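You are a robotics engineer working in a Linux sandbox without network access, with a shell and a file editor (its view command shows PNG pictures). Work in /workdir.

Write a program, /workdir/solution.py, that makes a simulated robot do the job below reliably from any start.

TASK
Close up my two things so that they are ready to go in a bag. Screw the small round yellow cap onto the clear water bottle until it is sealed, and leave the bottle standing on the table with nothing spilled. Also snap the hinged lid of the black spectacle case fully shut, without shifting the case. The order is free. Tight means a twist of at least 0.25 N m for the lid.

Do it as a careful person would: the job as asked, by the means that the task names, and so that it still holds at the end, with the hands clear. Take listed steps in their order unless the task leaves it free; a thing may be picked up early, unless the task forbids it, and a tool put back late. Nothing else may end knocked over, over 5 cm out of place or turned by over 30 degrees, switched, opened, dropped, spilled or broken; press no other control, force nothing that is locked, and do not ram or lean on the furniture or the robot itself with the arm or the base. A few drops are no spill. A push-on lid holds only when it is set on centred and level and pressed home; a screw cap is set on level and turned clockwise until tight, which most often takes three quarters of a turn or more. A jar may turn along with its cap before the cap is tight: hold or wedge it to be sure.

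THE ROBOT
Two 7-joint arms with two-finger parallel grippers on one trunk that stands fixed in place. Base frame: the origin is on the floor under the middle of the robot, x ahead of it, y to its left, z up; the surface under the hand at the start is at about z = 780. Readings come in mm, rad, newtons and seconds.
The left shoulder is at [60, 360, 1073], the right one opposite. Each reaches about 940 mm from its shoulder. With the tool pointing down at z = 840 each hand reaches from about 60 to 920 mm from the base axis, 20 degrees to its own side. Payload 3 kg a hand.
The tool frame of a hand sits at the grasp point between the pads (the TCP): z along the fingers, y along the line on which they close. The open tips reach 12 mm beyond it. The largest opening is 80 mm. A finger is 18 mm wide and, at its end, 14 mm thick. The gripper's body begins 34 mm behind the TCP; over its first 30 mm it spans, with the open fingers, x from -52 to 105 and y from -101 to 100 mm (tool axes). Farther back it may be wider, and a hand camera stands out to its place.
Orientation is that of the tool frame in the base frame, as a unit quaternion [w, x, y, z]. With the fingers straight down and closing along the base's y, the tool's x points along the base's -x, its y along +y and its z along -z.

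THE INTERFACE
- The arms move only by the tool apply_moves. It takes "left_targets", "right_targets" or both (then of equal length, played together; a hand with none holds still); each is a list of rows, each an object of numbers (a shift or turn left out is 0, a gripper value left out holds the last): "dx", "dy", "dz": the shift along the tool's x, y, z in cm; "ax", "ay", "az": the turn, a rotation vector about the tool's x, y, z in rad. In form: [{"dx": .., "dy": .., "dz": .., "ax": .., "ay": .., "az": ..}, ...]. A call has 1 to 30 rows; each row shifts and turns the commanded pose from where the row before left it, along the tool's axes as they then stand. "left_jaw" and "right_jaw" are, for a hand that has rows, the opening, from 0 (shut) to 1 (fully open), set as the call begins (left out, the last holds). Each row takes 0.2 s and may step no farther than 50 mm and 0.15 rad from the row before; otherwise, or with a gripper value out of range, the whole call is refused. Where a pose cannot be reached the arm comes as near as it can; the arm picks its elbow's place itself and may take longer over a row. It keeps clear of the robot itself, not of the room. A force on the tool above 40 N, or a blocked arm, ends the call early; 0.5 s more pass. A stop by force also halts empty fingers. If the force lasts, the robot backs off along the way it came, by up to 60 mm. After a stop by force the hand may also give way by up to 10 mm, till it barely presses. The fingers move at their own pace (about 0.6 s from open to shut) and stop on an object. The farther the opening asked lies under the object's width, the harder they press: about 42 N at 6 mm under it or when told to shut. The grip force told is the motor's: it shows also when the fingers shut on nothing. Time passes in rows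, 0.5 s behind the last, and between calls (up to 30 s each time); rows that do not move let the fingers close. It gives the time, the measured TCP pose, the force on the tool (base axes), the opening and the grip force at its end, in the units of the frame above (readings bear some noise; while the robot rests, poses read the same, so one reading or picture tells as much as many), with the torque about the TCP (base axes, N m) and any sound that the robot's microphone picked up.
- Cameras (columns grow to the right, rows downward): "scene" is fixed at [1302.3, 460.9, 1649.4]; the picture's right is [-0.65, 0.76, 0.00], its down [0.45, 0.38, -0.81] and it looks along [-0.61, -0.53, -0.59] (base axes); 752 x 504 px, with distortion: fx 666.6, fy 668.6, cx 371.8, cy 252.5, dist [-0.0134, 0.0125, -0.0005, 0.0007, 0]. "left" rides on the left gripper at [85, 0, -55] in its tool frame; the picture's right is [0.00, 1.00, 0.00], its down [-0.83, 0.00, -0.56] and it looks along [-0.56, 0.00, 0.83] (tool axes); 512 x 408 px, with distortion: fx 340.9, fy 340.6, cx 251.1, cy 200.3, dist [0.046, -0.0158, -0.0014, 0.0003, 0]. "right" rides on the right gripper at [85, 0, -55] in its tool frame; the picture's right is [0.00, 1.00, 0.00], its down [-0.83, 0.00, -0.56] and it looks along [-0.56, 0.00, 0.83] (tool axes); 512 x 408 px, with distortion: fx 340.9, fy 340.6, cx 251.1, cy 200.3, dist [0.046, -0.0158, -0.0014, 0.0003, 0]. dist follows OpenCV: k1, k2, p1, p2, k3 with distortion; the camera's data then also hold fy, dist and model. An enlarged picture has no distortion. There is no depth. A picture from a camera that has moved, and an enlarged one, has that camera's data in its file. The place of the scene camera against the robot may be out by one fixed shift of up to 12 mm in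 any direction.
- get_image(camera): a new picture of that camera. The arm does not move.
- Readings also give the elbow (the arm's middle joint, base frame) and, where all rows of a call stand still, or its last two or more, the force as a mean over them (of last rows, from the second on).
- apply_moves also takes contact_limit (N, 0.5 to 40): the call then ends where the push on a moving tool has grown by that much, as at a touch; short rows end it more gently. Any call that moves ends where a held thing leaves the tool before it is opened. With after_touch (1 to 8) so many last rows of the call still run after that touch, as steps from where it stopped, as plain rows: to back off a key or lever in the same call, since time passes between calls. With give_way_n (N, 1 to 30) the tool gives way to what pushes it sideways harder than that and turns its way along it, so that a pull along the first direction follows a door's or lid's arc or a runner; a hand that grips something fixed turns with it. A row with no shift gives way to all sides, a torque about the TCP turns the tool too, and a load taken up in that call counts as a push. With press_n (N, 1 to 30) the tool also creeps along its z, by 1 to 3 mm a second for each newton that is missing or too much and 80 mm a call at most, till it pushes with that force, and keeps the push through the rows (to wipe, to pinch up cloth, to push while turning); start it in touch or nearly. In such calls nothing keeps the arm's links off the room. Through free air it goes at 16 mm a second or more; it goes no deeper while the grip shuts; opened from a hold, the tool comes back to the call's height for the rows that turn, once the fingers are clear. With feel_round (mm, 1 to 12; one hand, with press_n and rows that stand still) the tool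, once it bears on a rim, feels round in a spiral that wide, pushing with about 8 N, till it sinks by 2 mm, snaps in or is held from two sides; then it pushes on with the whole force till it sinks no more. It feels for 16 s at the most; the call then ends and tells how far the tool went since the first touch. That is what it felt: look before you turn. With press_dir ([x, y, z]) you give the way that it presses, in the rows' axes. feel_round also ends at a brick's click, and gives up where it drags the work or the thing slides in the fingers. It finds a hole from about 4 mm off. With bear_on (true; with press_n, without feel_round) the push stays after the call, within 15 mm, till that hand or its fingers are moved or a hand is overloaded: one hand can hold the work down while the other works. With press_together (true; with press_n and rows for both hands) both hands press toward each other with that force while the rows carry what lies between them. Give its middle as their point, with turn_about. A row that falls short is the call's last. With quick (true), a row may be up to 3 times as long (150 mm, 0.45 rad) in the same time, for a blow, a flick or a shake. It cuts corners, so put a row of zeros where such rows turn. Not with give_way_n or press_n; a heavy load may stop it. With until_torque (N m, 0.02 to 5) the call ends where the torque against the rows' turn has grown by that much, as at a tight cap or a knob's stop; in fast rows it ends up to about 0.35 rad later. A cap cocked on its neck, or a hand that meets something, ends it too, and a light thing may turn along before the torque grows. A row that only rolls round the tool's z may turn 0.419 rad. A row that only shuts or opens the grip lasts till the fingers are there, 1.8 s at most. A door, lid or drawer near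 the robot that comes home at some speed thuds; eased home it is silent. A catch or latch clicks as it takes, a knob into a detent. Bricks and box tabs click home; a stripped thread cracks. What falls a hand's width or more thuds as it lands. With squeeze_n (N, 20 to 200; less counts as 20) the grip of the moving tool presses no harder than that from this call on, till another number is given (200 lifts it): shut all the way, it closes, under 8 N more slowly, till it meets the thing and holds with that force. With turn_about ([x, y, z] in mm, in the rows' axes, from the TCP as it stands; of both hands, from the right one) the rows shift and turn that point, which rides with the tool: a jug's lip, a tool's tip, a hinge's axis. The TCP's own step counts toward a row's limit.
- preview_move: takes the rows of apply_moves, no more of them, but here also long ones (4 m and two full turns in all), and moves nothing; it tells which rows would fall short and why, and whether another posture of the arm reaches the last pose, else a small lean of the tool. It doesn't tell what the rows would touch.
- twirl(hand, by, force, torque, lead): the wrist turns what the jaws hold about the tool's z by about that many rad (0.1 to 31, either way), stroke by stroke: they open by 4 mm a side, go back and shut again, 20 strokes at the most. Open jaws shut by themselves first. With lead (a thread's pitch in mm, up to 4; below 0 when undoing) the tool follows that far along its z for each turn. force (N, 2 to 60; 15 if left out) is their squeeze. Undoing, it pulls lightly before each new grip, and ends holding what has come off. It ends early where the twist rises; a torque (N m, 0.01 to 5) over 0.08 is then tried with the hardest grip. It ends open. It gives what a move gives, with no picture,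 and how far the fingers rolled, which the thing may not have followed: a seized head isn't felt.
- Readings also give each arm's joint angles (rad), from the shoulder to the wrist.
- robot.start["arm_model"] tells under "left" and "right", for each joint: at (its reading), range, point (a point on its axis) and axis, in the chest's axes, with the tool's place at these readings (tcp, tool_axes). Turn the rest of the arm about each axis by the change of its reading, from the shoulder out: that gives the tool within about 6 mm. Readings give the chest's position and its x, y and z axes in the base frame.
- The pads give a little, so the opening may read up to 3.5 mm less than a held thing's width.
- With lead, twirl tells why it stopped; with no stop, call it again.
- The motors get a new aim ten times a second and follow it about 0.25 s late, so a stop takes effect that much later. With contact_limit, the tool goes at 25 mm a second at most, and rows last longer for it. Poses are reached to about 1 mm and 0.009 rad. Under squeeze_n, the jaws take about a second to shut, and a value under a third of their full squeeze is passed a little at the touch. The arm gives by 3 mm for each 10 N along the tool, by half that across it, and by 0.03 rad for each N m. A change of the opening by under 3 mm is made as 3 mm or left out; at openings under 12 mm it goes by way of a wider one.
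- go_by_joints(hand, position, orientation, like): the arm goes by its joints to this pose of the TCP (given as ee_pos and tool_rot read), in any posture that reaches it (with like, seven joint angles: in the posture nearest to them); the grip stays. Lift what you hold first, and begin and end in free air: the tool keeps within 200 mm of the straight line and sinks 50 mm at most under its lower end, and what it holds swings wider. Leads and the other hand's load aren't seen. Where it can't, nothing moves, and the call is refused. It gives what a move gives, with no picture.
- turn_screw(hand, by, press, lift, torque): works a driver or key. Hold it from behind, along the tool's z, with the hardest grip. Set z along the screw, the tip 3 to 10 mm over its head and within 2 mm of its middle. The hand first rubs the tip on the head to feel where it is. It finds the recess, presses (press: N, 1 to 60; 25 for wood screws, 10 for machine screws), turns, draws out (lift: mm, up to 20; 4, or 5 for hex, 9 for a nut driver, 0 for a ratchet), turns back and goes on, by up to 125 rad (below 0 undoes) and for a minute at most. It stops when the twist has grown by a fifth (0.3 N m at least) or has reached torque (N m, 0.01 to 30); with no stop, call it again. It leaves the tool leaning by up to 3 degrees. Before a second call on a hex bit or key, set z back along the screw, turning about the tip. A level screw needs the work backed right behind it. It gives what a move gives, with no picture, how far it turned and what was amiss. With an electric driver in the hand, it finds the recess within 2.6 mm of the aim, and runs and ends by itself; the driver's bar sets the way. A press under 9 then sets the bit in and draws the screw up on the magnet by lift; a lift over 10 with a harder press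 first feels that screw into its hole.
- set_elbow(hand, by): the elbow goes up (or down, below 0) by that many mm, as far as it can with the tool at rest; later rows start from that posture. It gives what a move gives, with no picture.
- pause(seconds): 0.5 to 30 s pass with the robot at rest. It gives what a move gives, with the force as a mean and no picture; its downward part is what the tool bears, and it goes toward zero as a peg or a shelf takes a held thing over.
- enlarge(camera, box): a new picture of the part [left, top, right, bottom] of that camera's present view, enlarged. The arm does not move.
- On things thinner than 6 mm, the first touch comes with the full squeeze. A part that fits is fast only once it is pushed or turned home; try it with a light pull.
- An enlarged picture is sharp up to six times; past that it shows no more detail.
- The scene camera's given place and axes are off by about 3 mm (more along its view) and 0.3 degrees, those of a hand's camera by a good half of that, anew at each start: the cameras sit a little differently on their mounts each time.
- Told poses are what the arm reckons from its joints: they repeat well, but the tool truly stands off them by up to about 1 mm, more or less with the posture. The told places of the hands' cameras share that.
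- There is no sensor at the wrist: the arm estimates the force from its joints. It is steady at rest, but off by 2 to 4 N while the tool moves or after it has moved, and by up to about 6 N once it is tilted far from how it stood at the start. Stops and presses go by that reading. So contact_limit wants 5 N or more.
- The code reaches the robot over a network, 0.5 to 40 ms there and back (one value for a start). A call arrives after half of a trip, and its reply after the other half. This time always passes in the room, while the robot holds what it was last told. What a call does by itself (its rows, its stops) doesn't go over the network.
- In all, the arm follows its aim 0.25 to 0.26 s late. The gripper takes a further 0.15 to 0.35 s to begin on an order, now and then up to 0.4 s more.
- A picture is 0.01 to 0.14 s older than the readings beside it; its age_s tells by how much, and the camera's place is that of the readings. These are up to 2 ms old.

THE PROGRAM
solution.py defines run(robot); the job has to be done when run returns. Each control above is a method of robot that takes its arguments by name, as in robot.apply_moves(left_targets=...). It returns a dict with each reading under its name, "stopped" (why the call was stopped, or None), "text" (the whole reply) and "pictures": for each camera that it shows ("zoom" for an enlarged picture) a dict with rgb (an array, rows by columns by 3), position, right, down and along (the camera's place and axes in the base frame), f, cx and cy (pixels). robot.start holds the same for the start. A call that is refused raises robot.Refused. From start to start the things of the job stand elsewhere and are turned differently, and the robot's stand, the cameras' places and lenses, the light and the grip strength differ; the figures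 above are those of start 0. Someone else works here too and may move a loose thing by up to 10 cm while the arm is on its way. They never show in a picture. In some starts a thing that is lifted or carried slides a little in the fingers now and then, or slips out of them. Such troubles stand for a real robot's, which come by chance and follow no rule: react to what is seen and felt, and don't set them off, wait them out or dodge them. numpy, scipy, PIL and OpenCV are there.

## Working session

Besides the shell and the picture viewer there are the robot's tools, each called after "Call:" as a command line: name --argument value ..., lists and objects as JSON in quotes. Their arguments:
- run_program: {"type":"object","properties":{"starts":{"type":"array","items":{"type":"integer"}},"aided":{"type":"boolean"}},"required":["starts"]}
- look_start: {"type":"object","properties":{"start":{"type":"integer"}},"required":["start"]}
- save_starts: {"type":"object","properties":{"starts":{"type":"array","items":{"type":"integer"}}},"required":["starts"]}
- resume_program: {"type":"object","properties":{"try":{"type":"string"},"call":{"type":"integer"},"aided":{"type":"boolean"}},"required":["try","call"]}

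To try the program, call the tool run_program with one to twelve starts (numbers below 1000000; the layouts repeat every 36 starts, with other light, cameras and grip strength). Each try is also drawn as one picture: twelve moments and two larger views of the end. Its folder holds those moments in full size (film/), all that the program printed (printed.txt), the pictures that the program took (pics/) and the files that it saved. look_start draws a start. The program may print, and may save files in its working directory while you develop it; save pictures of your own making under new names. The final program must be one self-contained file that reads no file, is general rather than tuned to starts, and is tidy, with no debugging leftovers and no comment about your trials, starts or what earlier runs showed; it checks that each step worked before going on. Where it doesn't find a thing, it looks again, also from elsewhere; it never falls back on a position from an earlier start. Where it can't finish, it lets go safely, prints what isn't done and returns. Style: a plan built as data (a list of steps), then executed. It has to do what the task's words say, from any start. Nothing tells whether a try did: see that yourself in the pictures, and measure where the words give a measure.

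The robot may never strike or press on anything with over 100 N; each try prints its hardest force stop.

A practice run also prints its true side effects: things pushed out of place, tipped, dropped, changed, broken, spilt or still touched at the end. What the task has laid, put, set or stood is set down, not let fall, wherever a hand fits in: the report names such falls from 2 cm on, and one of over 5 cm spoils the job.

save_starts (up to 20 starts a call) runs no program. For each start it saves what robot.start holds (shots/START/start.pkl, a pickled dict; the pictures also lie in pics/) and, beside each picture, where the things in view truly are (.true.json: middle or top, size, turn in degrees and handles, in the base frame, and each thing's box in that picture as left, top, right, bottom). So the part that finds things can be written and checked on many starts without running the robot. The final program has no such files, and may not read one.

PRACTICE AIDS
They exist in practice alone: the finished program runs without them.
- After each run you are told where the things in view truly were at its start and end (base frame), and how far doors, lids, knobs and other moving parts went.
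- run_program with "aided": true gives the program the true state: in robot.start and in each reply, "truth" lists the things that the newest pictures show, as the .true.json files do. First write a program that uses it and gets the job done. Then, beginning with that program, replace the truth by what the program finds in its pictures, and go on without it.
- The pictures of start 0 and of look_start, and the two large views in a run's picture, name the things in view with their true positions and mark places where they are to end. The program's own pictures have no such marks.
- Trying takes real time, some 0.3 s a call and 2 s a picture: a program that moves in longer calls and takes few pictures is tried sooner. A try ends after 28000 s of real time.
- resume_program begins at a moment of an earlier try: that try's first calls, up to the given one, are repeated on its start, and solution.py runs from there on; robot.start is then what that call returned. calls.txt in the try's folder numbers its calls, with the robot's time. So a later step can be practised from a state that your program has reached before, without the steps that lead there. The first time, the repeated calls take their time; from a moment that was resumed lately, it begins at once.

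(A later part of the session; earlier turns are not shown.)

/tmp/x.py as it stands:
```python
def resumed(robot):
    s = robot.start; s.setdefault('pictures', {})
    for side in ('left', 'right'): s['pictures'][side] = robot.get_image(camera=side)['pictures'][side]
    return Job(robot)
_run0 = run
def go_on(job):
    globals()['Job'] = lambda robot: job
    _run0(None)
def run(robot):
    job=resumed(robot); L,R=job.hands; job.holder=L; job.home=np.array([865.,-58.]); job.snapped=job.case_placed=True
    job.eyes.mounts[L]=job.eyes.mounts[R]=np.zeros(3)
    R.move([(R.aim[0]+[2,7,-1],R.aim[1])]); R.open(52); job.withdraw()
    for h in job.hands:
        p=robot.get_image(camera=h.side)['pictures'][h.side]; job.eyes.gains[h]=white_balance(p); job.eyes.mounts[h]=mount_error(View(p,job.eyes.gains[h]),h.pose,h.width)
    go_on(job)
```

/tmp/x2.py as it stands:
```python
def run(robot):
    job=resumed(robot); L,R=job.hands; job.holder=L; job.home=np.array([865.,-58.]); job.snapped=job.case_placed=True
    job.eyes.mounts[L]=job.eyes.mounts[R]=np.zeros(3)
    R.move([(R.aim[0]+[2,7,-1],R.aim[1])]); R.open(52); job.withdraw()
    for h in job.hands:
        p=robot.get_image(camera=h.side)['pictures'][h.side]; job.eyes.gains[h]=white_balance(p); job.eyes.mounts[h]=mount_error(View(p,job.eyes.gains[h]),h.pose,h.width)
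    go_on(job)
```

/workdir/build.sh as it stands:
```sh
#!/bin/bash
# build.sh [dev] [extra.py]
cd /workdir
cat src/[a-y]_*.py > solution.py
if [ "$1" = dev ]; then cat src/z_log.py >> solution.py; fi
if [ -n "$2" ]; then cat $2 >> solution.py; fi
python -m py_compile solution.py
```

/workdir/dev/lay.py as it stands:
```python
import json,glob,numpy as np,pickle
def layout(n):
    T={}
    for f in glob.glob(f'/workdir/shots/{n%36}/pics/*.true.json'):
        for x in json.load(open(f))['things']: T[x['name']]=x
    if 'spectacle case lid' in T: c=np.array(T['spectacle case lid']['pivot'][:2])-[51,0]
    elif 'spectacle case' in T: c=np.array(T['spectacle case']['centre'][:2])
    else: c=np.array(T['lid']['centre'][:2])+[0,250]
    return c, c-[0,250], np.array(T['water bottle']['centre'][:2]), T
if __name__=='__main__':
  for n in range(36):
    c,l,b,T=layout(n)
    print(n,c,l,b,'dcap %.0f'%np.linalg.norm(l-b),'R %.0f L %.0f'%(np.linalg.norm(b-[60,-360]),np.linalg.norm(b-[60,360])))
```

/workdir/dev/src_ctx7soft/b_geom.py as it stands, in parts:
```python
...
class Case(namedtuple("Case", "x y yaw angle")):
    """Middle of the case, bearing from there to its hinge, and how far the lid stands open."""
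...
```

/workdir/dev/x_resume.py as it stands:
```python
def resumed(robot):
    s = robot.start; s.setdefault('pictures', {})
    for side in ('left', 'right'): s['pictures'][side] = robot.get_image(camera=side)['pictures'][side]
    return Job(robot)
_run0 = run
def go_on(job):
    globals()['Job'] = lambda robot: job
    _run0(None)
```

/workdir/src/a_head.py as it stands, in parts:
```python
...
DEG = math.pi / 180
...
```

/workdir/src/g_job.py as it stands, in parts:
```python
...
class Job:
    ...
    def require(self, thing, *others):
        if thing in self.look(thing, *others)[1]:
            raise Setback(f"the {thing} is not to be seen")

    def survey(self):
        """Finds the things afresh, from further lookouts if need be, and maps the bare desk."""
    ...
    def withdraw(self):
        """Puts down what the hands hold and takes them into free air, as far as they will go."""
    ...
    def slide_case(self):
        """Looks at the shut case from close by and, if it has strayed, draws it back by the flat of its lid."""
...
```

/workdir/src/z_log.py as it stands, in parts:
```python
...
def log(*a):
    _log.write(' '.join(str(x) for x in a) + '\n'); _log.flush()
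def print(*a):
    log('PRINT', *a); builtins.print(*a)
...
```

```bash
cd /workdir && grep -E "STEP|PRINT|LOOK|heard" runs/069_start1009/log.txt | sed -E 's/tcp.*Tz [-0-9. ]+//' | cut -c1-170 | head -60
```

```text
   137.2 l apply_moves {'left_targets': 1, 'left_jaw': 1.0} heard: thud
STEP find the things
  LOOK ('bottle', 'case', 'cap') missing [] case [ 794.3  201.3 -181.1    0. ] bottle [688.8  33.6] cap [708.9 113.8 786.5 180.  180. ] cpu 1.1
STEP make room to work
  LOOK ('bottle', 'case', 'cap') missing ['case'] case [ 794.3  201.3 -181.1    0. ] bottle [688.4  34.4] cap [707.1 116.2 786.5 180.  180. ] cpu 0.4
  LOOK ('bottle',) missing [] case [ 794.3  201.3 -181.1    0. ] bottle [688.2  34.5] cap [707.1 116.2 786.5 180.  180. ] cpu 0.1
  LOOK ('bottle',) missing [] case [ 794.3  201.3 -181.1    0. ] bottle [675.9 -48. ] cap [707.1 116.2 786.5 180.  180. ] cpu 0.1
STEP turn the cap top up
  LOOK ('cap', 'case') missing [] case [ 794.   201.6 -181.     0. ] bottle [675.9 -48. ] cap [710.4 116.7 786.5 180.  180. ] cpu 0.3
  LOOK ('cap',) missing [] case [ 794.   201.6 -181.     0. ] bottle [675.9 -48. ] cap [707.9 115.  786.5 180.  180. ] cpu 0.4
PRINT Could not turn the cap top up: the left hand was stopped: stopped in row 17 (left hand): the held thing left the tool; the commanded pose is now the measured one.
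STEP find the things
  LOOK ('bottle', 'case', 'cap') missing [] case [ 794.6  201.7 -180.8    0. ] bottle [678.3 -48.8] cap [662.3 184.4 786.5 180.  180. ] cpu 0.5
STEP make room to work
STEP turn the cap top up
  LOOK ('cap', 'case') missing [] case [ 794.3  200.4 -181.1    0.2] bottle [678.3 -48.8] cap [664.  187.4 786.5 180.  180. ] cpu 0.3
  LOOK ('cap',) missing [] case [ 794.3  200.4 -181.1    0.2] bottle [678.3 -48.8] cap [660.2 185.1 786.5 180.  180. ] cpu 0.2
  LOOK ('cap',) missing [] case [ 794.3  200.4 -181.1    0.2] bottle [678.3 -48.8] cap [654.5 189.3 796.   42.8  90. ] cpu 0.4
  LOOK ('cap', 'case') missing [] case [ 795.4  200.6 -180.     0. ] bottle [678.3 -48.8] cap [654.5 188.1 796.   42.8  90. ] cpu 0.3
  LOOK ('cap',) missing [] case [ 795.4  200.6 -180.     0. ] bottle [678.3 -48.8] cap [654.1 188.2 796.   42.8  90. ] cpu 0.2
  LOOK ('cap',) missing [] case [ 795.4  200.6 -180.     0. ] bottle [678.3 -48.8] cap [653.4 182.7 786.5   0.    0. ] cpu 0.4
STEP make room for the bottle
STEP hold the bottle
  LOOK ('bottle', 'case', 'cap') missing [] case [ 793.9  200.4 -180.9    0. ] bottle [676.  -48.5] cap [653.3 182.6 786.5   0.    0. ] cpu 0.2
  LOOK ('bottle',) missing [] case [ 793.9  200.4 -180.9    0. ] bottle [675.9 -48.5] cap [653.3 182.6 786.5   0.    0. ] cpu 0.1
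STEP bring the cap
  LOOK ('cap', 'case') missing [] case [ 791.7  199.6 -180.9    1.5] bottle [676.  -48.5] cap [651.7 182.  786.5   0.    0. ] cpu 0.2
  LOOK ('cap',) missing [] case [ 791.7  199.6 -180.9    1.5] bottle [676.  -48.5] cap [651.7 182.  786.5   0.    0. ] cpu 0.1
STEP set the cap on the neck
  LOOK ('bottle',) missing [] case [ 791.7  199.6 -180.9    1.5] bottle [674.5 -48.2] cap [674.5 -48.2 992.6  14.    0. ] cpu 0.1
STEP screw the cap tight
  LOOK ('bottle',) missing [] case [ 791.7  199.6 -180.9    1.5] bottle [676.5 -47.5] cap [676.5 -47.5 992.9 -93.8   0. ] cpu 0.1
  LOOK ('bottle',) missing [] case [ 791.7  199.6 -180.9    1.5] bottle [676.8 -47.5] cap [676.8 -47.5 989.7  32.6   0. ] cpu 0.1
STEP let go of the bottle
STEP put the bottle back
  LOOK ('bottle', 'case', 'cap') missing [] case [ 794.6  201.8 -180.6    0. ] bottle [676.5 -48. ] cap [ 676.5  -48.   990.4 -137.7    0. ] cpu 0.2
  LOOK ('bottle', 'case', 'cap') missing ['case'] case [ 794.6  201.8 -180.6    0. ] bottle [674.1 -46.3] cap [ 674.1  -46.3  990.2 -178.7    0. ] cpu 0.2
  LOOK ('bottle',) missing [] case [ 794.6  201.8 -180.6    0. ] bottle [671.8 -45.2] cap [671.8 -45.2 989.3 -43.2   0. ] cpu 0.1
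  LOOK ('bottle',) missing [] case [ 794.6  201.8 -180.6    0. ] bottle [863.5 -60.3] cap [863.5 -60.3 990.2 144.3   0. ] cpu 0.1
STEP check the result
  LOOK ('bottle', 'case', 'cap') missing [] case [ 794.6  201.6 -180.8    0. ] bottle [866.6 -62.5] cap [866.6 -62.5 990.5 174.    0. ] cpu 0.2
PRINT Done: the case is snapped shut, and the cap is tight at 0.43 N m.
```

View /workdir/runs/069_start1009/film.png

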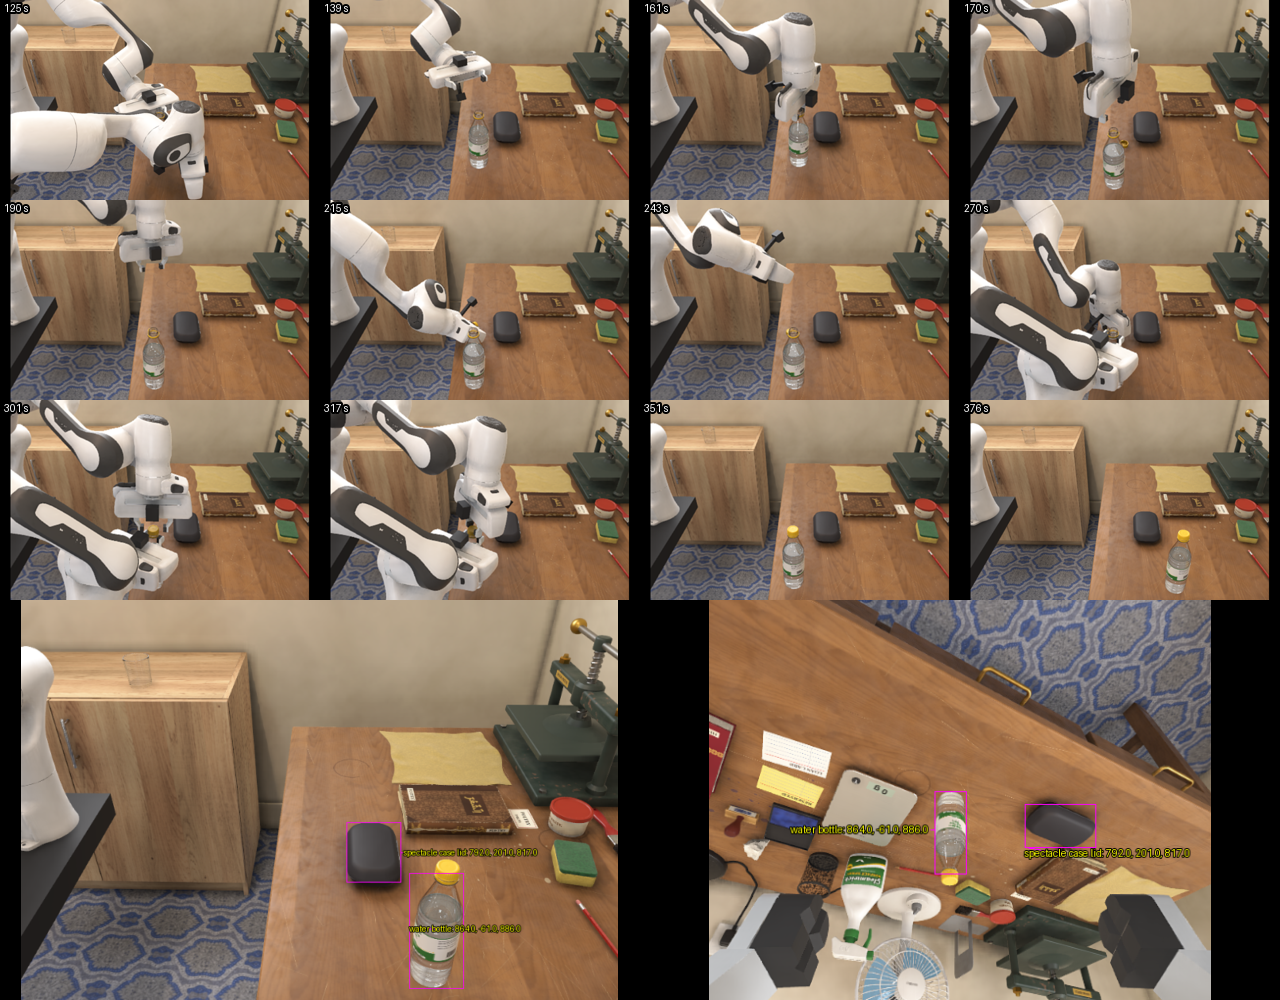

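```bash
cd /workdir && sed -i 's/\[2,7,-1\]/[1,4.2,-1.5]/' /tmp/x2.py && cat dev/x_resume.py /tmp/x2.py > /tmp/x.py && ./build.sh dev /tmp/x.py
```

```text
(no output)
```

Call:
resume_program --try "062_start1009" --call 112 --aided true

```text
start 1009: the program ran to its end; ended at 295 s after 170 calls; force stops 0; side effects: none; picture: runs/070_start1009/film.png
truly, at the start (base frame, mm): water bottle middle [865.0, -58.0, 886.0], turned -62.0 degrees; spectacle case lid middle [866.0, 200.0, 848.0], turned to 100.0 degrees (shut 0.0, open 100.0); spectacle case middle [791.0, 200.0, 790.0], turned -90.0 degrees
truly, at the end (base frame, mm): water bottle middle [866.0, -61.0, 886.0], turned -60.0 degrees; spectacle case lid middle [792.0, 201.0, 817.0], turned to -0.0 degrees (shut 0.0, open 100.0)
truly, parts that move: spectacle case lid turns from 0 (shut) to 100 (open) degrees: 100 at the start, -0 to 100 on the way, -0 at the end; kitchen scale tare button slides from 0 (shut) to 2 (open) mm: -0 at the start, -0 to -0 on the way, -0 at the end; middle table drawer slides from 0 (shut) to 330 (open) mm: 0 at the start, 0 to 0 on the way, 0 at the end; left table drawer slides from 0 (shut) to 330 (open) mm: 0 at the start, 0 to 0 on the way, 0 at the end; poetry book cover turns from 0 (shut) to 180 (open) degrees: -0 at the start, -0 to -0 on the way, -0 at the end; spray bottle trigger turns from 0 (shut) to 20 (open) degrees: -0 at the start, -0 to -0 on the way, -0 at the end
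Done: the case is snapped shut, and the cap is tight at 0.46 N m.
```

```bash
cd /workdir && grep -E "STEP|PRINT|LOOK|heard" runs/070_start1009/log.txt | sed -E 's/tcp.*Tz [-0-9. ]+//; s/case \[[^]]*\]//' | cut -c1-170 | head -40
```

```text
STEP find the things
  LOOK ('bottle', 'case', 'cap') missing []  bottle [688.3  33.4] cap [689.4  39.2 993.   79.3  40. ] cpu 0.9
STEP make room to work
STEP make room for the bottle
STEP hold the bottle
  LOOK ('bottle', 'case', 'cap') missing []  bottle [688.3  33.5] cap [689.3  39.3 993.   80.4  40. ] cpu 0.1
  LOOK ('bottle',) missing []  bottle [688.5  33.5] cap [689.5  39.3 993.   79.7  40. ] cpu 0.1
STEP lift the cap off
  LOOK ('bottle',) missing []  bottle [687.2  35.9] cap [687.2  35.9 985.8  67.9   0. ] cpu 0.1
  LOOK ('bottle',) missing []  bottle [686.9  32.5] cap [687.8  40.1 993.   83.2  40. ] cpu 0.1
  LOOK ('bottle',) missing []  bottle [687.2  32.8] cap [687.2  32.8 992.8  85.9   0. ] cpu 0.1
  LOOK ('cap', 'bottle') missing ['bottle']  bottle [687.2  32.8] cap [667.4 183.8 786.5   0.    0. ] cpu 0.3
STEP bring the cap
  LOOK ('cap', 'case') missing []  bottle [687.2  32.8] cap [668.4 184.4 786.5   0.    0. ] cpu 0.2
  LOOK ('cap',) missing []  bottle [687.2  32.8] cap [667.7 184.5 786.5   0.    0. ] cpu 0.1
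STEP set the cap on the neck
  LOOK ('bottle',) missing []  bottle [687.8  34.3] cap [687.8  34.3 992.4 -65.7   0. ] cpu 0.1
STEP screw the cap tight
  LOOK ('bottle',) missing []  bottle [687.9  34.7] cap [687.9  34.7 992.8 -78.4   0. ] cpu 0.1
  LOOK ('bottle',) missing []  bottle [688.7  34.7] cap [688.7  34.7 989.8  67.    0. ] cpu 0.1
STEP let go of the bottle
STEP put the bottle back
  LOOK ('bottle', 'case', 'cap') missing []  bottle [687.5  33.8] cap [687.5  33.8 990.4 138.4   0. ] cpu 0.2
  LOOK ('bottle', 'case', 'cap') missing ['case']  bottle [686.3  34.6] cap [686.3  34.6 990.1 154.1   0. ] cpu 0.2
  LOOK ('bottle',) missing []  bottle [684.7  35.3] cap [684.7  35.3 990.  -40.6   0. ] cpu 0.1
  LOOK ('bottle',) missing []  bottle [865.3 -61. ] cap [865.3 -61.  989.9 157.7   0. ] cpu 0.1
STEP check the result
  LOOK ('bottle', 'case', 'cap') missing []  bottle [868.7 -62.6] cap [868.7 -62.6 990.5 172.8   0. ] cpu 0.2
PRINT Done: the case is snapped shut, and the cap is tight at 0.46 N m.
```

```bash
cd /workdir && grep -n "STEP" runs/067_start1012/log.txt | head -8; sed -n 1,400p runs/067_start1012/calls.txt | cut -c1-110 | sed -n 40,75p; grep -A14 "STEP see that" runs/067_start1012/log.txt | cut -c1-150
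```

```text
1:STEP find the things
8:STEP make room to work
65:STEP bring the lid forward
85:STEP snap the lid shut
105:STEP see that the case is in its place
114:STEP make room for the bottle
116:STEP hold the bottle
128:STEP bring the cap
40 38.6 s apply_moves
41 38.6 s get_image
42 39.7 s apply_moves
43 39.7 s get_image
44 41.2 s apply_moves
45 42.4 s apply_moves
46 44.2 s apply_moves
47 44.2 s get_image
48 44.2 s get_image
49 44.3 s enlarge
50 45.4 s apply_moves
51 48.2 s go_by_joints
52 49.7 s apply_moves
53 53.2 s go_by_joints
54 53.2 s get_image
55 53.2 s get_image
56 53.3 s enlarge
57 55.4 s apply_moves
58 55.4 s get_image
59 55.4 s get_image
60 56.8 s apply_moves
61 58.1 s apply_moves
62 61.2 s apply_moves
63 62.5 s apply_moves
64 65.0 s apply_moves
65 67.4 s go_by_joints
66 67.4 s get_image
67 67.4 s get_image
68 69.0 s apply_moves
69 71.7 s go_by_joints
70 71.7 s get_image
71 71.7 s get_image
72 71.8 s enlarge
73 73.5 s apply_moves
74 73.5 s get_image
75 73.6 s get_image
STEP see that the case is in its place
    89.4 l apply_moves {'left_targets': 1, 'left_jaw': 0.0} tcp [ 449.7  275.3 1300.1] w 0.0 g 24.7 F [-0.4 -1.3 -0.8] q [0.22, -0.57, -0.02, 2.09, 0.
    92.2 l go_by_joints {} tcp [ 729.7   33.3 1068.1] w 0.0 g 24.0 F [ 1.1 -1.  -1.6] q [0.38, 0.7, 0.12, 1.06, -0.08, 1.4, -1.08] Tz 0.1 -0.06
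     truth l B [[664.0, -117.0, 886.0], 93.0, 0] cap [[740.0, -216.0, 786.0], -90.0, 0] case [[743.0, 34.0, 790.0], -90.0, 0] L [[743.0, 34.0, 817.0],
     truth r B [[664.0, -117.0, 886.0], 93.0, 0] cap [[740.0, -216.0, 786.0], -90.0, 0] case [[743.0, 34.0, 790.0], -90.0, 0] L [[743.0, 34.0, 817.0],
  LOOK ('case', 'bottle') missing [] case [740.8  35.4   0.5   0. ] bottle [ 664.4 -116.1] cap [ 740.5 -217.1  786.5    0.     0. ] cpu 0.2
    93.9 l apply_moves {'left_targets': 1, 'left_jaw': 1.0} tcp [ 729.7   33.8 1068.3] w 80.0 g 0.0 F [ 1.1 -1.3 -1.3] q [0.38, 0.7, 0.12, 1.06, -0.08
    96.6 l go_by_joints {} tcp [ 449.7  275.1 1300. ] w 80.0 g 0.1 F [ 0.8 -2.2 -1.4] q [0.2, -0.57, -0.01, 2.09, 0.05, 1.46, -0.31] Tz 0.08 0.02
  cpu 0.3
STEP make room for the bottle
  cpu 0.7
STEP hold the bottle
    98.8 l apply_moves {'left_targets': 1, 'left_jaw': 1.0} tcp [ 450.2  274.8 1299.9] w 80.0 g 0.0 F [ 0.7 -2.3 -2.1] q [0.2, -0.57, -0.01, 2.08, 0.0
   102.2 l go_by_joints {} tcp [ 664.4  -57.  1067.4] w 80.0 g 0.1 F [-4.8 -2.1  1. ] q [0.32, 0.52, 0.07, 1.74, 1.79, 1.26, -2.3] Tz 0.73 -0.16
     truth r B [[664.0, -117.0, 886.0], 93.0, 0] cap [[740.0, -216.0, 786.0], -90.0, 0] case [[743.0, 34.0, 790.0], -90.0, 0] L [[743.0, 34.0, 817.0],
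```

```bash
cd /workdir && grep -nE " (96.6|89.4|98.8) s" runs/067_start1012/calls.txt; cat > /tmp/x3.py <<'E'
def run(robot):
    job=resumed(robot); job.survey(); job.snapped=True
    job.case=Case(job.case.x,job.case.y,0.0,0.0)
    for off in ((-9,0),(8,6),(0,-7)):
        job.require('case','bottle')
        job.case_home=job.case._replace(x=job.case.x+off[0],y=job.case.y+off[1]); log('HOME',job.case_home)
        try: job.slide_case()
        except Setback as e: print(e); job.withdraw()
        job.require('case'); print(off,'home',np.round(job.case_home[:2],1),'now',np.round(job.case[:2],1),round(job.case.yaw/DEG,1))
E
cat dev/x_resume.py /tmp/x3.py > /tmp/x.py && ./build.sh dev /tmp/x.py
```

```text
84:84 89.4 s apply_moves
90:90 96.6 s go_by_joints
91:91 98.8 s apply_moves
```

Call:
resume_program --try "067_start1012" --call 90 --aided true

```text
start 1012: the program ran to its end; ended at 151 s after 60 calls; force stops 0; side effects: none; picture: runs/071_start1012/film.png
truly, at the start (base frame, mm): water bottle middle [874.0, -7.0, 886.0], turned 93.0 degrees; spectacle case lid middle [815.0, 34.0, 848.0], turned to 100.0 degrees (shut 0.0, open 100.0); lid middle [740.0, -216.0, 786.0], turned -90.0 degrees
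truly, at the end (base frame, mm): water bottle middle [664.0, -117.0, 886.0], turned 93.0 degrees; spectacle case lid middle [744.0, 30.0, 817.0], turned to -0.0 degrees (shut 0.0, open 100.0)
truly, parts that move: spectacle case lid turns from 0 (shut) to 100 (open) degrees: 100 at the start, -0 to 100 on the way, -0 at the end; spray bottle trigger turns from 0 (shut) to 20 (open) degrees: -0 at the start, -0 to -0 on the way, -0 at the end; kitchen scale tare button slides from 0 (shut) to 2 (open) mm: -0 at the start, -0 to -0 on the way, -0 at the end; middle table drawer slides from 0 (shut) to 330 (open) mm: 0 at the start, 0 to 0 on the way, 0 at the end; poetry book cover turns from 0 (shut) to 180 (open) degrees: -0 at the start, -0 to -0 on the way, -0 at the end; desk fan speed dial turns from 0 (shut) to 120 (open) degrees: 0 at the start, 0 to 0 on the way, 0 at the end; left table drawer slides from 0 (shut) to 330 (open) mm: 0 at the start, 0 to 0 on the way, 0 at the end
(-9, 0) home [732.   34.6] now [733.1  33.8] 0.2
(8, 6) home [741.   39.4] now [740.9  36.3] -0.3
(0, -7) home [741.   29.6] now [742.1  29.7] -0.3
```

```bash
cd /workdir && grep -E "HOME|truth l|press_n|PRINT" runs/071_start1012/log.txt | sed -E 's/B \[.*case/case/; s/q \[.*//' | cut -c1-200 | head -40
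```

```text
     truth l B [[664.0, -117.0, 886.0], 93.0, 0] L [[743.0, 34.0, 817.0], -0.0]
     truth l B [[664.0, -117.0, 886.0], 93.0, 0] L [[743.0, 34.0, 817.0], -0.0]
HOME Case(x=np.float64(732.048363246314), y=np.float64(34.5578586851166), yaw=np.float64(0.003416207783058205), angle=np.float64(0.00040552235944951297))
     truth l case [[743.0, 34.0, 790.0], -90.0, 0] L [[743.0, 34.0, 817.0], -0.0]
   107.8 l apply_moves {'left_targets': 4, 'press_n': 8, 'press_dir': [-3.863128317515646e-20, 3.017800596264692e-19, 1.0]} tcp [731.8  35.  835.4] w 0.0 g 24.6 F [1.6 0.9 7.4] 
   109.7 l apply_moves {'left_targets': 7, 'press_n': 8, 'press_dir': [0.00143239963949942, -0.004237182173826497, 0.999989997209221]} tcp [724.7  34.6 835.5] w 0.0 g 24.0 F [4.4 1.2 8.3] 
     truth l case [[735.0, 34.0, 790.0], -90.0, 0] L [[735.0, 34.0, 817.0], -0.0]
     truth l B [[664.0, -117.0, 886.0], 93.0, 0] L [[735.0, 34.0, 817.0], -0.0]
PRINT (-9, 0) home [732.   34.6] now [733.1  33.8] 0.2
     truth l B [[664.0, -117.0, 886.0], 93.0, 0] L [[735.0, 34.0, 817.0], -0.0]
HOME Case(x=np.float64(740.9979858501399), y=np.float64(39.436810009793895), yaw=np.float64(0.0032204263264466746), angle=np.float64(0.000237848132851429))
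     truth l case [[735.0, 34.0, 790.0], -90.0, 0] L [[735.0, 34.0, 817.0], -0.0]
   125.5 l apply_moves {'left_targets': 4, 'press_n': 8, 'press_dir': [1.355113717511663e-20, 1.15279329287479e-19, 1.0000000000000002]} tcp [723.1  35.5 835.5] w 0.0 g 24.3 F [-2.7  0.6  8.3] 
   127.2 l apply_moves {'left_targets': 6, 'press_n': 8, 'press_dir': [-0.002828707176794199, -2.0005001250312593e-05, 0.9999959989997499]} tcp [730.7  38.3 835.6] w 0.0 g 24.2 F [-0.9 -1.2  7.9] 
     truth l case [[743.0, 37.0, 790.0], -90.0, 0] L [[743.0, 37.0, 817.0], -0.0]
     truth l B [[664.0, -117.0, 886.0], 93.0, 0] L [[743.0, 37.0, 817.0], -0.0]
PRINT (8, 6) home [741.   39.4] now [740.9  36.3] -0.3
     truth l B [[664.0, -117.0, 886.0], 93.0, 0] L [[743.0, 37.0, 817.0], -0.0]
HOME Case(x=np.float64(740.9565927780466), y=np.float64(29.636000316268344), yaw=np.float64(-0.008168924713518872), angle=np.float64(0.0007395216117304989))
     truth l case [[743.0, 37.0, 790.0], -90.0, 0] L [[743.0, 37.0, 817.0], -0.0]
   142.9 l apply_moves {'left_targets': 4, 'press_n': 8, 'press_dir': [8.067349122925533e-20, -1.4714089228748453e-19, 1.0000000000000002]} tcp [731.1  37.1 835.6] w 0.0 g 24.4 F [0.8 1.  7.2] 
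   144.6 l apply_moves {'left_targets': 6, 'press_n': 8, 'press_dir': [1.600428914949213e-05, -0.002828758107172722, 0.9999959989277126]} tcp [731.6  30.9 835.4] w 0.0 g 24.2 F [1.7 3.5 8. ] 
     truth l case [[744.0, 30.0, 790.0], -90.0, 0] L [[744.0, 30.0, 817.0], -0.0]
     truth l B [[664.0, -117.0, 886.0], 93.0, 0] L [[744.0, 30.0, 817.0], -0.0]
PRINT (0, -7) home [741.   29.6] now [742.1  29.7] -0.3
```

```bash
cd /workdir && ./build.sh dev && cat dev/sm.py dev/tw.py
```

```text
import sys,re,glob,pickle,numpy as np
sys.path.insert(0,'/workdir/dev')
from lay import layout
for d in sorted(glob.glob(f'/workdir/runs/{sys.argv[1]}_start*'),key=lambda d:int(d.split('start')[-1])):
    n=int(d.split('start')[-1]); L=open(d+'/log.txt').read().splitlines(); c,cap,b,T=layout(n%36)
    o=[]; step=''
    for l in L:
        if l.startswith('STEP'): step=l[5:]
        m=re.search(r'cap \[ *(\S+) +(\S+) +(\S+) +(\S+) +([^\]\s]+) *\]',l)
        if 'LOOK' in l and m and step.startswith(('set the cap','screw')): o.append('z%.1f'%float(m.group(3))+('' if float(m.group(5))==0 else 'askew'))
        if 'wound' in l: o.append('tw'+l.split()[1])
        if 'feel_round' in l: o.append('feel')
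        if 'heard' in l: o.append(step[:5]+':'+l.split('heard:')[1].strip()[:30])
        if step=='hold the bottle' and 'squeeze_n' in l: o.append(l.split()[1]+'h'+'/'.join(re.search(r' w (\S+) g (\S+)',l).groups()))
        if 'squeeze_n' in l and step.startswith(('make room','put the')): o.append('carry-'+l.split()[1])
        if l.startswith('PRINT') and 'is sealed and' not in l: o.append('['+l[6:]+']')
    try:
        R=pickle.load(open(d+'/recs.pkl','rb')); S={}
        for r in R:
            for k in ('spectacle case','spectacle case lid'):
                if k in r['fresh']: S.setdefault(r['step'][:9],{})[k]=r['truth'][k]
        e=[(s,np.round(np.array(v['spectacle case']['centre'][:2])-c[:2],1).tolist(),v['spectacle case'].get('yaw')) for s,v in S.items() if 'spectacle case' in v and s in ('see that ','snap the ','hold the ')]
        if len(sys.argv)>2: o.append(str(e))
    except Exception as e: o.append(repr(e))
    print(n,f'L{n%36}',*o)
# per run: twist readings of the last steps, cap turn relative to the bottle
import sys,re,glob,numpy as np
for d in sorted(glob.glob(f'/workdir/runs/{sys.argv[1]}_start*'),key=lambda d:int(d.split('start')[-1])):
    L=open(d+'/log.txt').read().split('STEP screw')[1:]
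    for part in L:
        part=part.split('STEP')[0]; R=[];F=[];g=0
        for l in part.splitlines():
            m=re.search(r'^ +\S+ (\w) apply_moves (\{.*\}) .* w (\S+) g (\S+) F \[(.*?)\].* Tz (\S+) (\S+)',l)
            if not m: continue
            t=(float(m.group(7))-float(m.group(6)))/2*(1 if m.group(1)=='r' else -1)
            if 'squeeze' in m.group(2): F.append(t); g=m.group(4)
            elif float(m.group(3))<36: R.append((t,np.abs(np.array(m.group(5).split(),float)).max()))
        Y=re.findall(r'B \[\[.*?\], (\S+), \d+\] cap \[\[.*?\], (\S+), \d+\]',part)
        rel=[float(c)-float(b) for b,c in Y]
        if R: print(d.split('start')[-1],'g',g,'n',len(R)-1,'zero %.2f'%np.mean(F),'run %.2f+-%.2f'%(np.mean([r[0] for r in R[:-7]] or [0])-np.mean(F),np.std([r[0] for r in R[:-7]] or [0])),'last',np.round(np.array([r[0] for r in R[-7:-1]])-np.mean(F),2).tolist(),'Fmax %.0f'%max(r[1] for r in R),rel and 'turn %.0f bottle %.0f'%((rel[0]-rel[-1])%360,float(Y[-1][0])-float(Y[0][0])))
```

Call:
run_program --starts '[2016,2018,2019,2021,2022,2023]'

```text
start 2016: the program ran to its end; ended at 225 s after 232 calls; force stops 0; side effects: none; picture: runs/072_start2016/film.png
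truly, at the start (base frame, mm): water bottle middle [740.0, -298.0, 886.0], turned -172.0 degrees; spectacle case lid middle [765.0, 44.0, 848.0], turned to 100.0 degrees (shut 0.0, open 100.0); spectacle case middle [690.0, 44.0, 790.0], turned -90.0 degrees; lid middle [690.0, -206.0, 786.0], turned -90.0 degrees
truly, at the end (base frame, mm): water bottle middle [739.0, -297.0, 886.0], turned 180.0 degrees; spectacle case lid middle [694.0, 43.0, 817.0], turned to -0.0 degrees (shut 0.0, open 100.0); lid middle [739.0, -297.0, 990.0], turned -38.0 degrees
truly, parts that move: spectacle case lid turns from 0 (shut) to 100 (open) degrees: 100 at the start, -0 to 100 on the way, -0 at the end; kitchen scale tare button slides from 0 (shut) to 2 (open) mm: -0 at the start, -0 to -0 on the way, -0 at the end; spray bottle trigger turns from 0 (shut) to 20 (open) degrees: -0 at the start, -0 to -0 on the way, -0 at the end; middle table drawer slides from 0 (shut) to 330 (open) mm: 0 at the start, 0 to 0 on the way, 0 at the end; history book cover turns from 0 (shut) to 180 (open) degrees: -0 at the start, -0 to -0 on the way, -0 at the end; poetry book cover turns from 0 (shut) to 180 (open) degrees: -0 at the start, -0 to -0 on the way, -0 at the end; left table drawer slides from 0 (shut) to 330 (open) mm: 0 at the start, 0 to 0 on the way, 0 at the end
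Done: the case is snapped shut, and the cap is tight at 0.66 N m.

start 2018: the program ran to its end; ended at 307 s after 303 calls; force stops 0; side effects: none; picture: runs/072_start2018/film.png
truly, at the start (base frame, mm): water bottle middle [905.0, -88.0, 886.0], turned -102.0 degrees; spectacle case lid middle [765.0, 283.0, 848.0], turned to 100.0 degrees (shut 0.0, open 100.0); lid middle [690.0, 33.0, 786.0], turned -90.0 degrees
truly, at the end (base frame, mm): water bottle middle [905.0, -87.0, 886.0], turned -104.0 degrees; spectacle case lid middle [693.0, 283.0, 817.0], turned to -0.0 degrees (shut 0.0, open 100.0)
truly, parts that move: spectacle case lid turns from 0 (shut) to 100 (open) degrees: 100 at the start, -0 to 100 on the way, -0 at the end; spray bottle trigger turns from 0 (shut) to 20 (open) degrees: -0 at the start, -0 to -0 on the way, -0 at the end; kitchen scale tare button slides from 0 (shut) to 2 (open) mm: -0 at the start, -0 to -0 on the way, -0 at the end; desk fan vanes turns from 0 (shut) to 180 (open) degrees: -0 at the start, -0 to -0 on the way, -0 at the end; middle table drawer slides from 0 (shut) to 330 (open) mm: 0 at the start, 0 to 0 on the way, 0 at the end; desk fan speed dial turns from 0 (shut) to 120 (open) degrees: 0 at the start, 0 to 0 on the way, 0 at the end; poetry book cover turns from 0 (shut) to 180 (open) degrees: -0 at the start, -0 to -0 on the way, -0 at the end; left table drawer slides from 0 (shut) to 330 (open) mm: 0 at the start, 0 to 0 on the way, 0 at the end
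Could not make room to work: the bottle slid in the fingers.
Could not make room to work: the bottle slid in the fingers.
Could not make room to work: the right hand was stopped: stopped in row 3 (right hand): the held thing left the tool; the commanded pose is now the measured one.
Done: the case is snapped shut, and the cap is tight at 0.43 N m.

start 2019: the program ran to its end; ended at 244 s after 239 calls; force stops 0; side effects: none; picture: runs/072_start2019/film.png
truly, at the start (base frame, mm): water bottle middle [811.0, 118.0, 886.0], turned -82.0 degrees; spectacle case lid middle [631.0, 100.0, 848.0], turned to 100.0 degrees (shut 0.0, open 100.0); poetry book cover middle [730.0, 266.0, 811.0], turned to -0.0 degrees (shut 0.0, open 180.0); lid middle [556.0, -150.0, 786.0], turned -90.0 degrees; book middle [730.0, 262.0, 795.0], turned -90.0 degrees; spectacle case middle [556.0, 100.0, 790.0], turned -90.0 degrees
truly, at the end (base frame, mm): water bottle middle [815.0, 121.0, 886.0], turned -92.0 degrees; spectacle case lid middle [558.0, 99.0, 817.0], turned to -0.0 degrees (shut 0.0, open 100.0)
truly, parts that move: spectacle case lid turns from 0 (shut) to 100 (open) degrees: 100 at the start, 0 to 100 on the way, -0 at the end; poetry book cover turns from 0 (shut) to 180 (open) degrees: -0 at the start, -0 to -0 on the way, -0 at the end; desk fan vanes turns from 0 (shut) to 180 (open) degrees: -0 at the start, -0 to -0 on the way, -0 at the end; spray bottle trigger turns from 0 (shut) to 20 (open) degrees: -0 at the start, -0 to -0 on the way, -0 at the end; desk fan speed dial turns from 0 (shut) to 120 (open) degrees: 0 at the start, 0 to 0 on the way, 0 at the end; left table drawer slides from 0 (shut) to 330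 (open) mm: 0 at the start, 0 to 0 on the way, 0 at the end; middle table drawer slides from 0 (shut) to 330 (open) mm: 0 at the start, 0 to 0 on the way, 0 at the end; kitchen scale tare button slides from 0 (shut) to 2 (open) mm: -0 at the start, -0 to -0 on the way, -0 at the end
Could not make room to work: the bottle slid in the fingers.
Done: the case is snapped shut, and the cap is tight at 0.43 N m.

start 2021: the program ran to its end; ended at 240 s after 239 calls; force stops 0; side effects: none; picture: runs/072_start2021/film.png
truly, at the start (base frame, mm): water bottle middle [872.0, 143.0, 886.0], turned 133.0 degrees; spectacle case lid middle [765.0, 299.0, 848.0], turned to 100.0 degrees (shut 0.0, open 100.0)
truly, at the end (base frame, mm): water bottle middle [873.0, 143.0, 886.0], turned 91.0 degrees; spectacle case lid middle [693.0, 298.0, 817.0], turned to -0.0 degrees (shut 0.0, open 100.0)
truly, parts that move: spectacle case lid turns from 0 (shut) to 100 (open) degrees: 100 at the start, 0 to 100 on the way, -0 at the end; poetry book cover turns from 0 (shut) to 180 (open) degrees: -0 at the start, -0 to -0 on the way, -0 at the end; spray bottle trigger turns from 0 (shut) to 20 (open) degrees: -0 at the start, -0 to -0 on the way, -0 at the end; desk fan vanes turns from 0 (shut) to 180 (open) degrees: -0 at the start, -0 to -0 on the way, -0 at the end; middle table drawer slides from 0 (shut) to 330 (open) mm: 0 at the start, 0 to 0 on the way, 0 at the end; desk fan speed dial turns from 0 (shut) to 120 (open) degrees: 0 at the start, 0 to 0 on the way, 0 at the end; kitchen scale tare button slides from 0 (shut) to 2 (open) mm: -0 at the start, -0 to -0 on the way, -0 at the end; left table drawer slides from 0 (shut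) to 330 (open) mm: 0 at the start, 0 to 0 on the way, 0 at the end
Done: the case is snapped shut, and the cap is tight at 0.46 N m.

start 2022: the program ran to its end; ended at 277 s after 274 calls; force stops 0; side effects: none; picture: runs/072_start2022/film.png
truly, at the start (base frame, mm): water bottle middle [856.0, -35.0, 886.0], turned 135.0 degrees; spectacle case lid middle [804.0, 200.0, 848.0], turned to 100.0 degrees (shut 0.0, open 100.0); lid middle [729.0, -50.0, 786.0], turned -90.0 degrees
truly, at the end (base frame, mm): water bottle middle [858.0, -36.0, 886.0], turned 125.0 degrees; spectacle case lid middle [730.0, 199.0, 817.0], turned to -0.0 degrees (shut 0.0, open 100.0)
truly, parts that move: spectacle case lid turns from 0 (shut) to 100 (open) degrees: 100 at the start, -0 to 100 on the way, -0 at the end; spray bottle trigger turns from 0 (shut) to 20 (open) degrees: -0 at the start, -0 to -0 on the way, -0 at the end; kitchen scale tare button slides from 0 (shut) to 2 (open) mm: -0 at the start, -0 to -0 on the way, -0 at the end; middle table drawer slides from 0 (shut) to 330 (open) mm: 0 at the start, 0 to 0 on the way, 0 at the end; desk fan speed dial turns from 0 (shut) to 120 (open) degrees: 0 at the start, 0 to 0 on the way, 0 at the end; desk fan vanes turns from 0 (shut) to 180 (open) degrees: -0 at the start, -0 to -0 on the way, -0 at the end; poetry book cover turns from 0 (shut) to 180 (open) degrees: -0 at the start, -0 to -0 on the way, -0 at the end; left table drawer slides from 0 (shut) to 330 (open) mm: 0 at the start, 0 to 0 on the way, 0 at the end
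Could not make room to work: the bottle slid in the fingers.
Could not make room to work: the bottle slid in the fingers.
Done: the case is snapped shut, and the cap is tight at 0.44 N m.

start 2023: the program ran to its end; ended at 231 s after 219 calls; force stops 0; side effects: none; picture: runs/072_start2023/film.png
truly, at the start (base frame, mm): water bottle middle [790.0, 130.0, 886.0], turned -178.0 degrees; spectacle case lid middle [865.0, 261.0, 848.0], turned to 100.0 degrees (shut 0.0, open 100.0)
truly, at the end (base frame, mm): water bottle middle [792.0, 131.0, 886.0], turned 161.0 degrees; spectacle case lid middle [790.0, 261.0, 817.0], turned to -0.0 degrees (shut 0.0, open 100.0)
truly, parts that move: spectacle case lid turns from 0 (shut) to 100 (open) degrees: 100 at the start, -0 to 100 on the way, -0 at the end; poetry book cover turns from 0 (shut) to 180 (open) degrees: -0 at the start, -0 to -0 on the way, -0 at the end; left table drawer slides from 0 (shut) to 330 (open) mm: 0 at the start, 0 to 0 on the way, 0 at the end; middle table drawer slides from 0 (shut) to 330 (open) mm: 0 at the start, 0 to 0 on the way, 0 at the end
Done: the case is snapped shut, and the cap is tight at 0.43 N m.
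```

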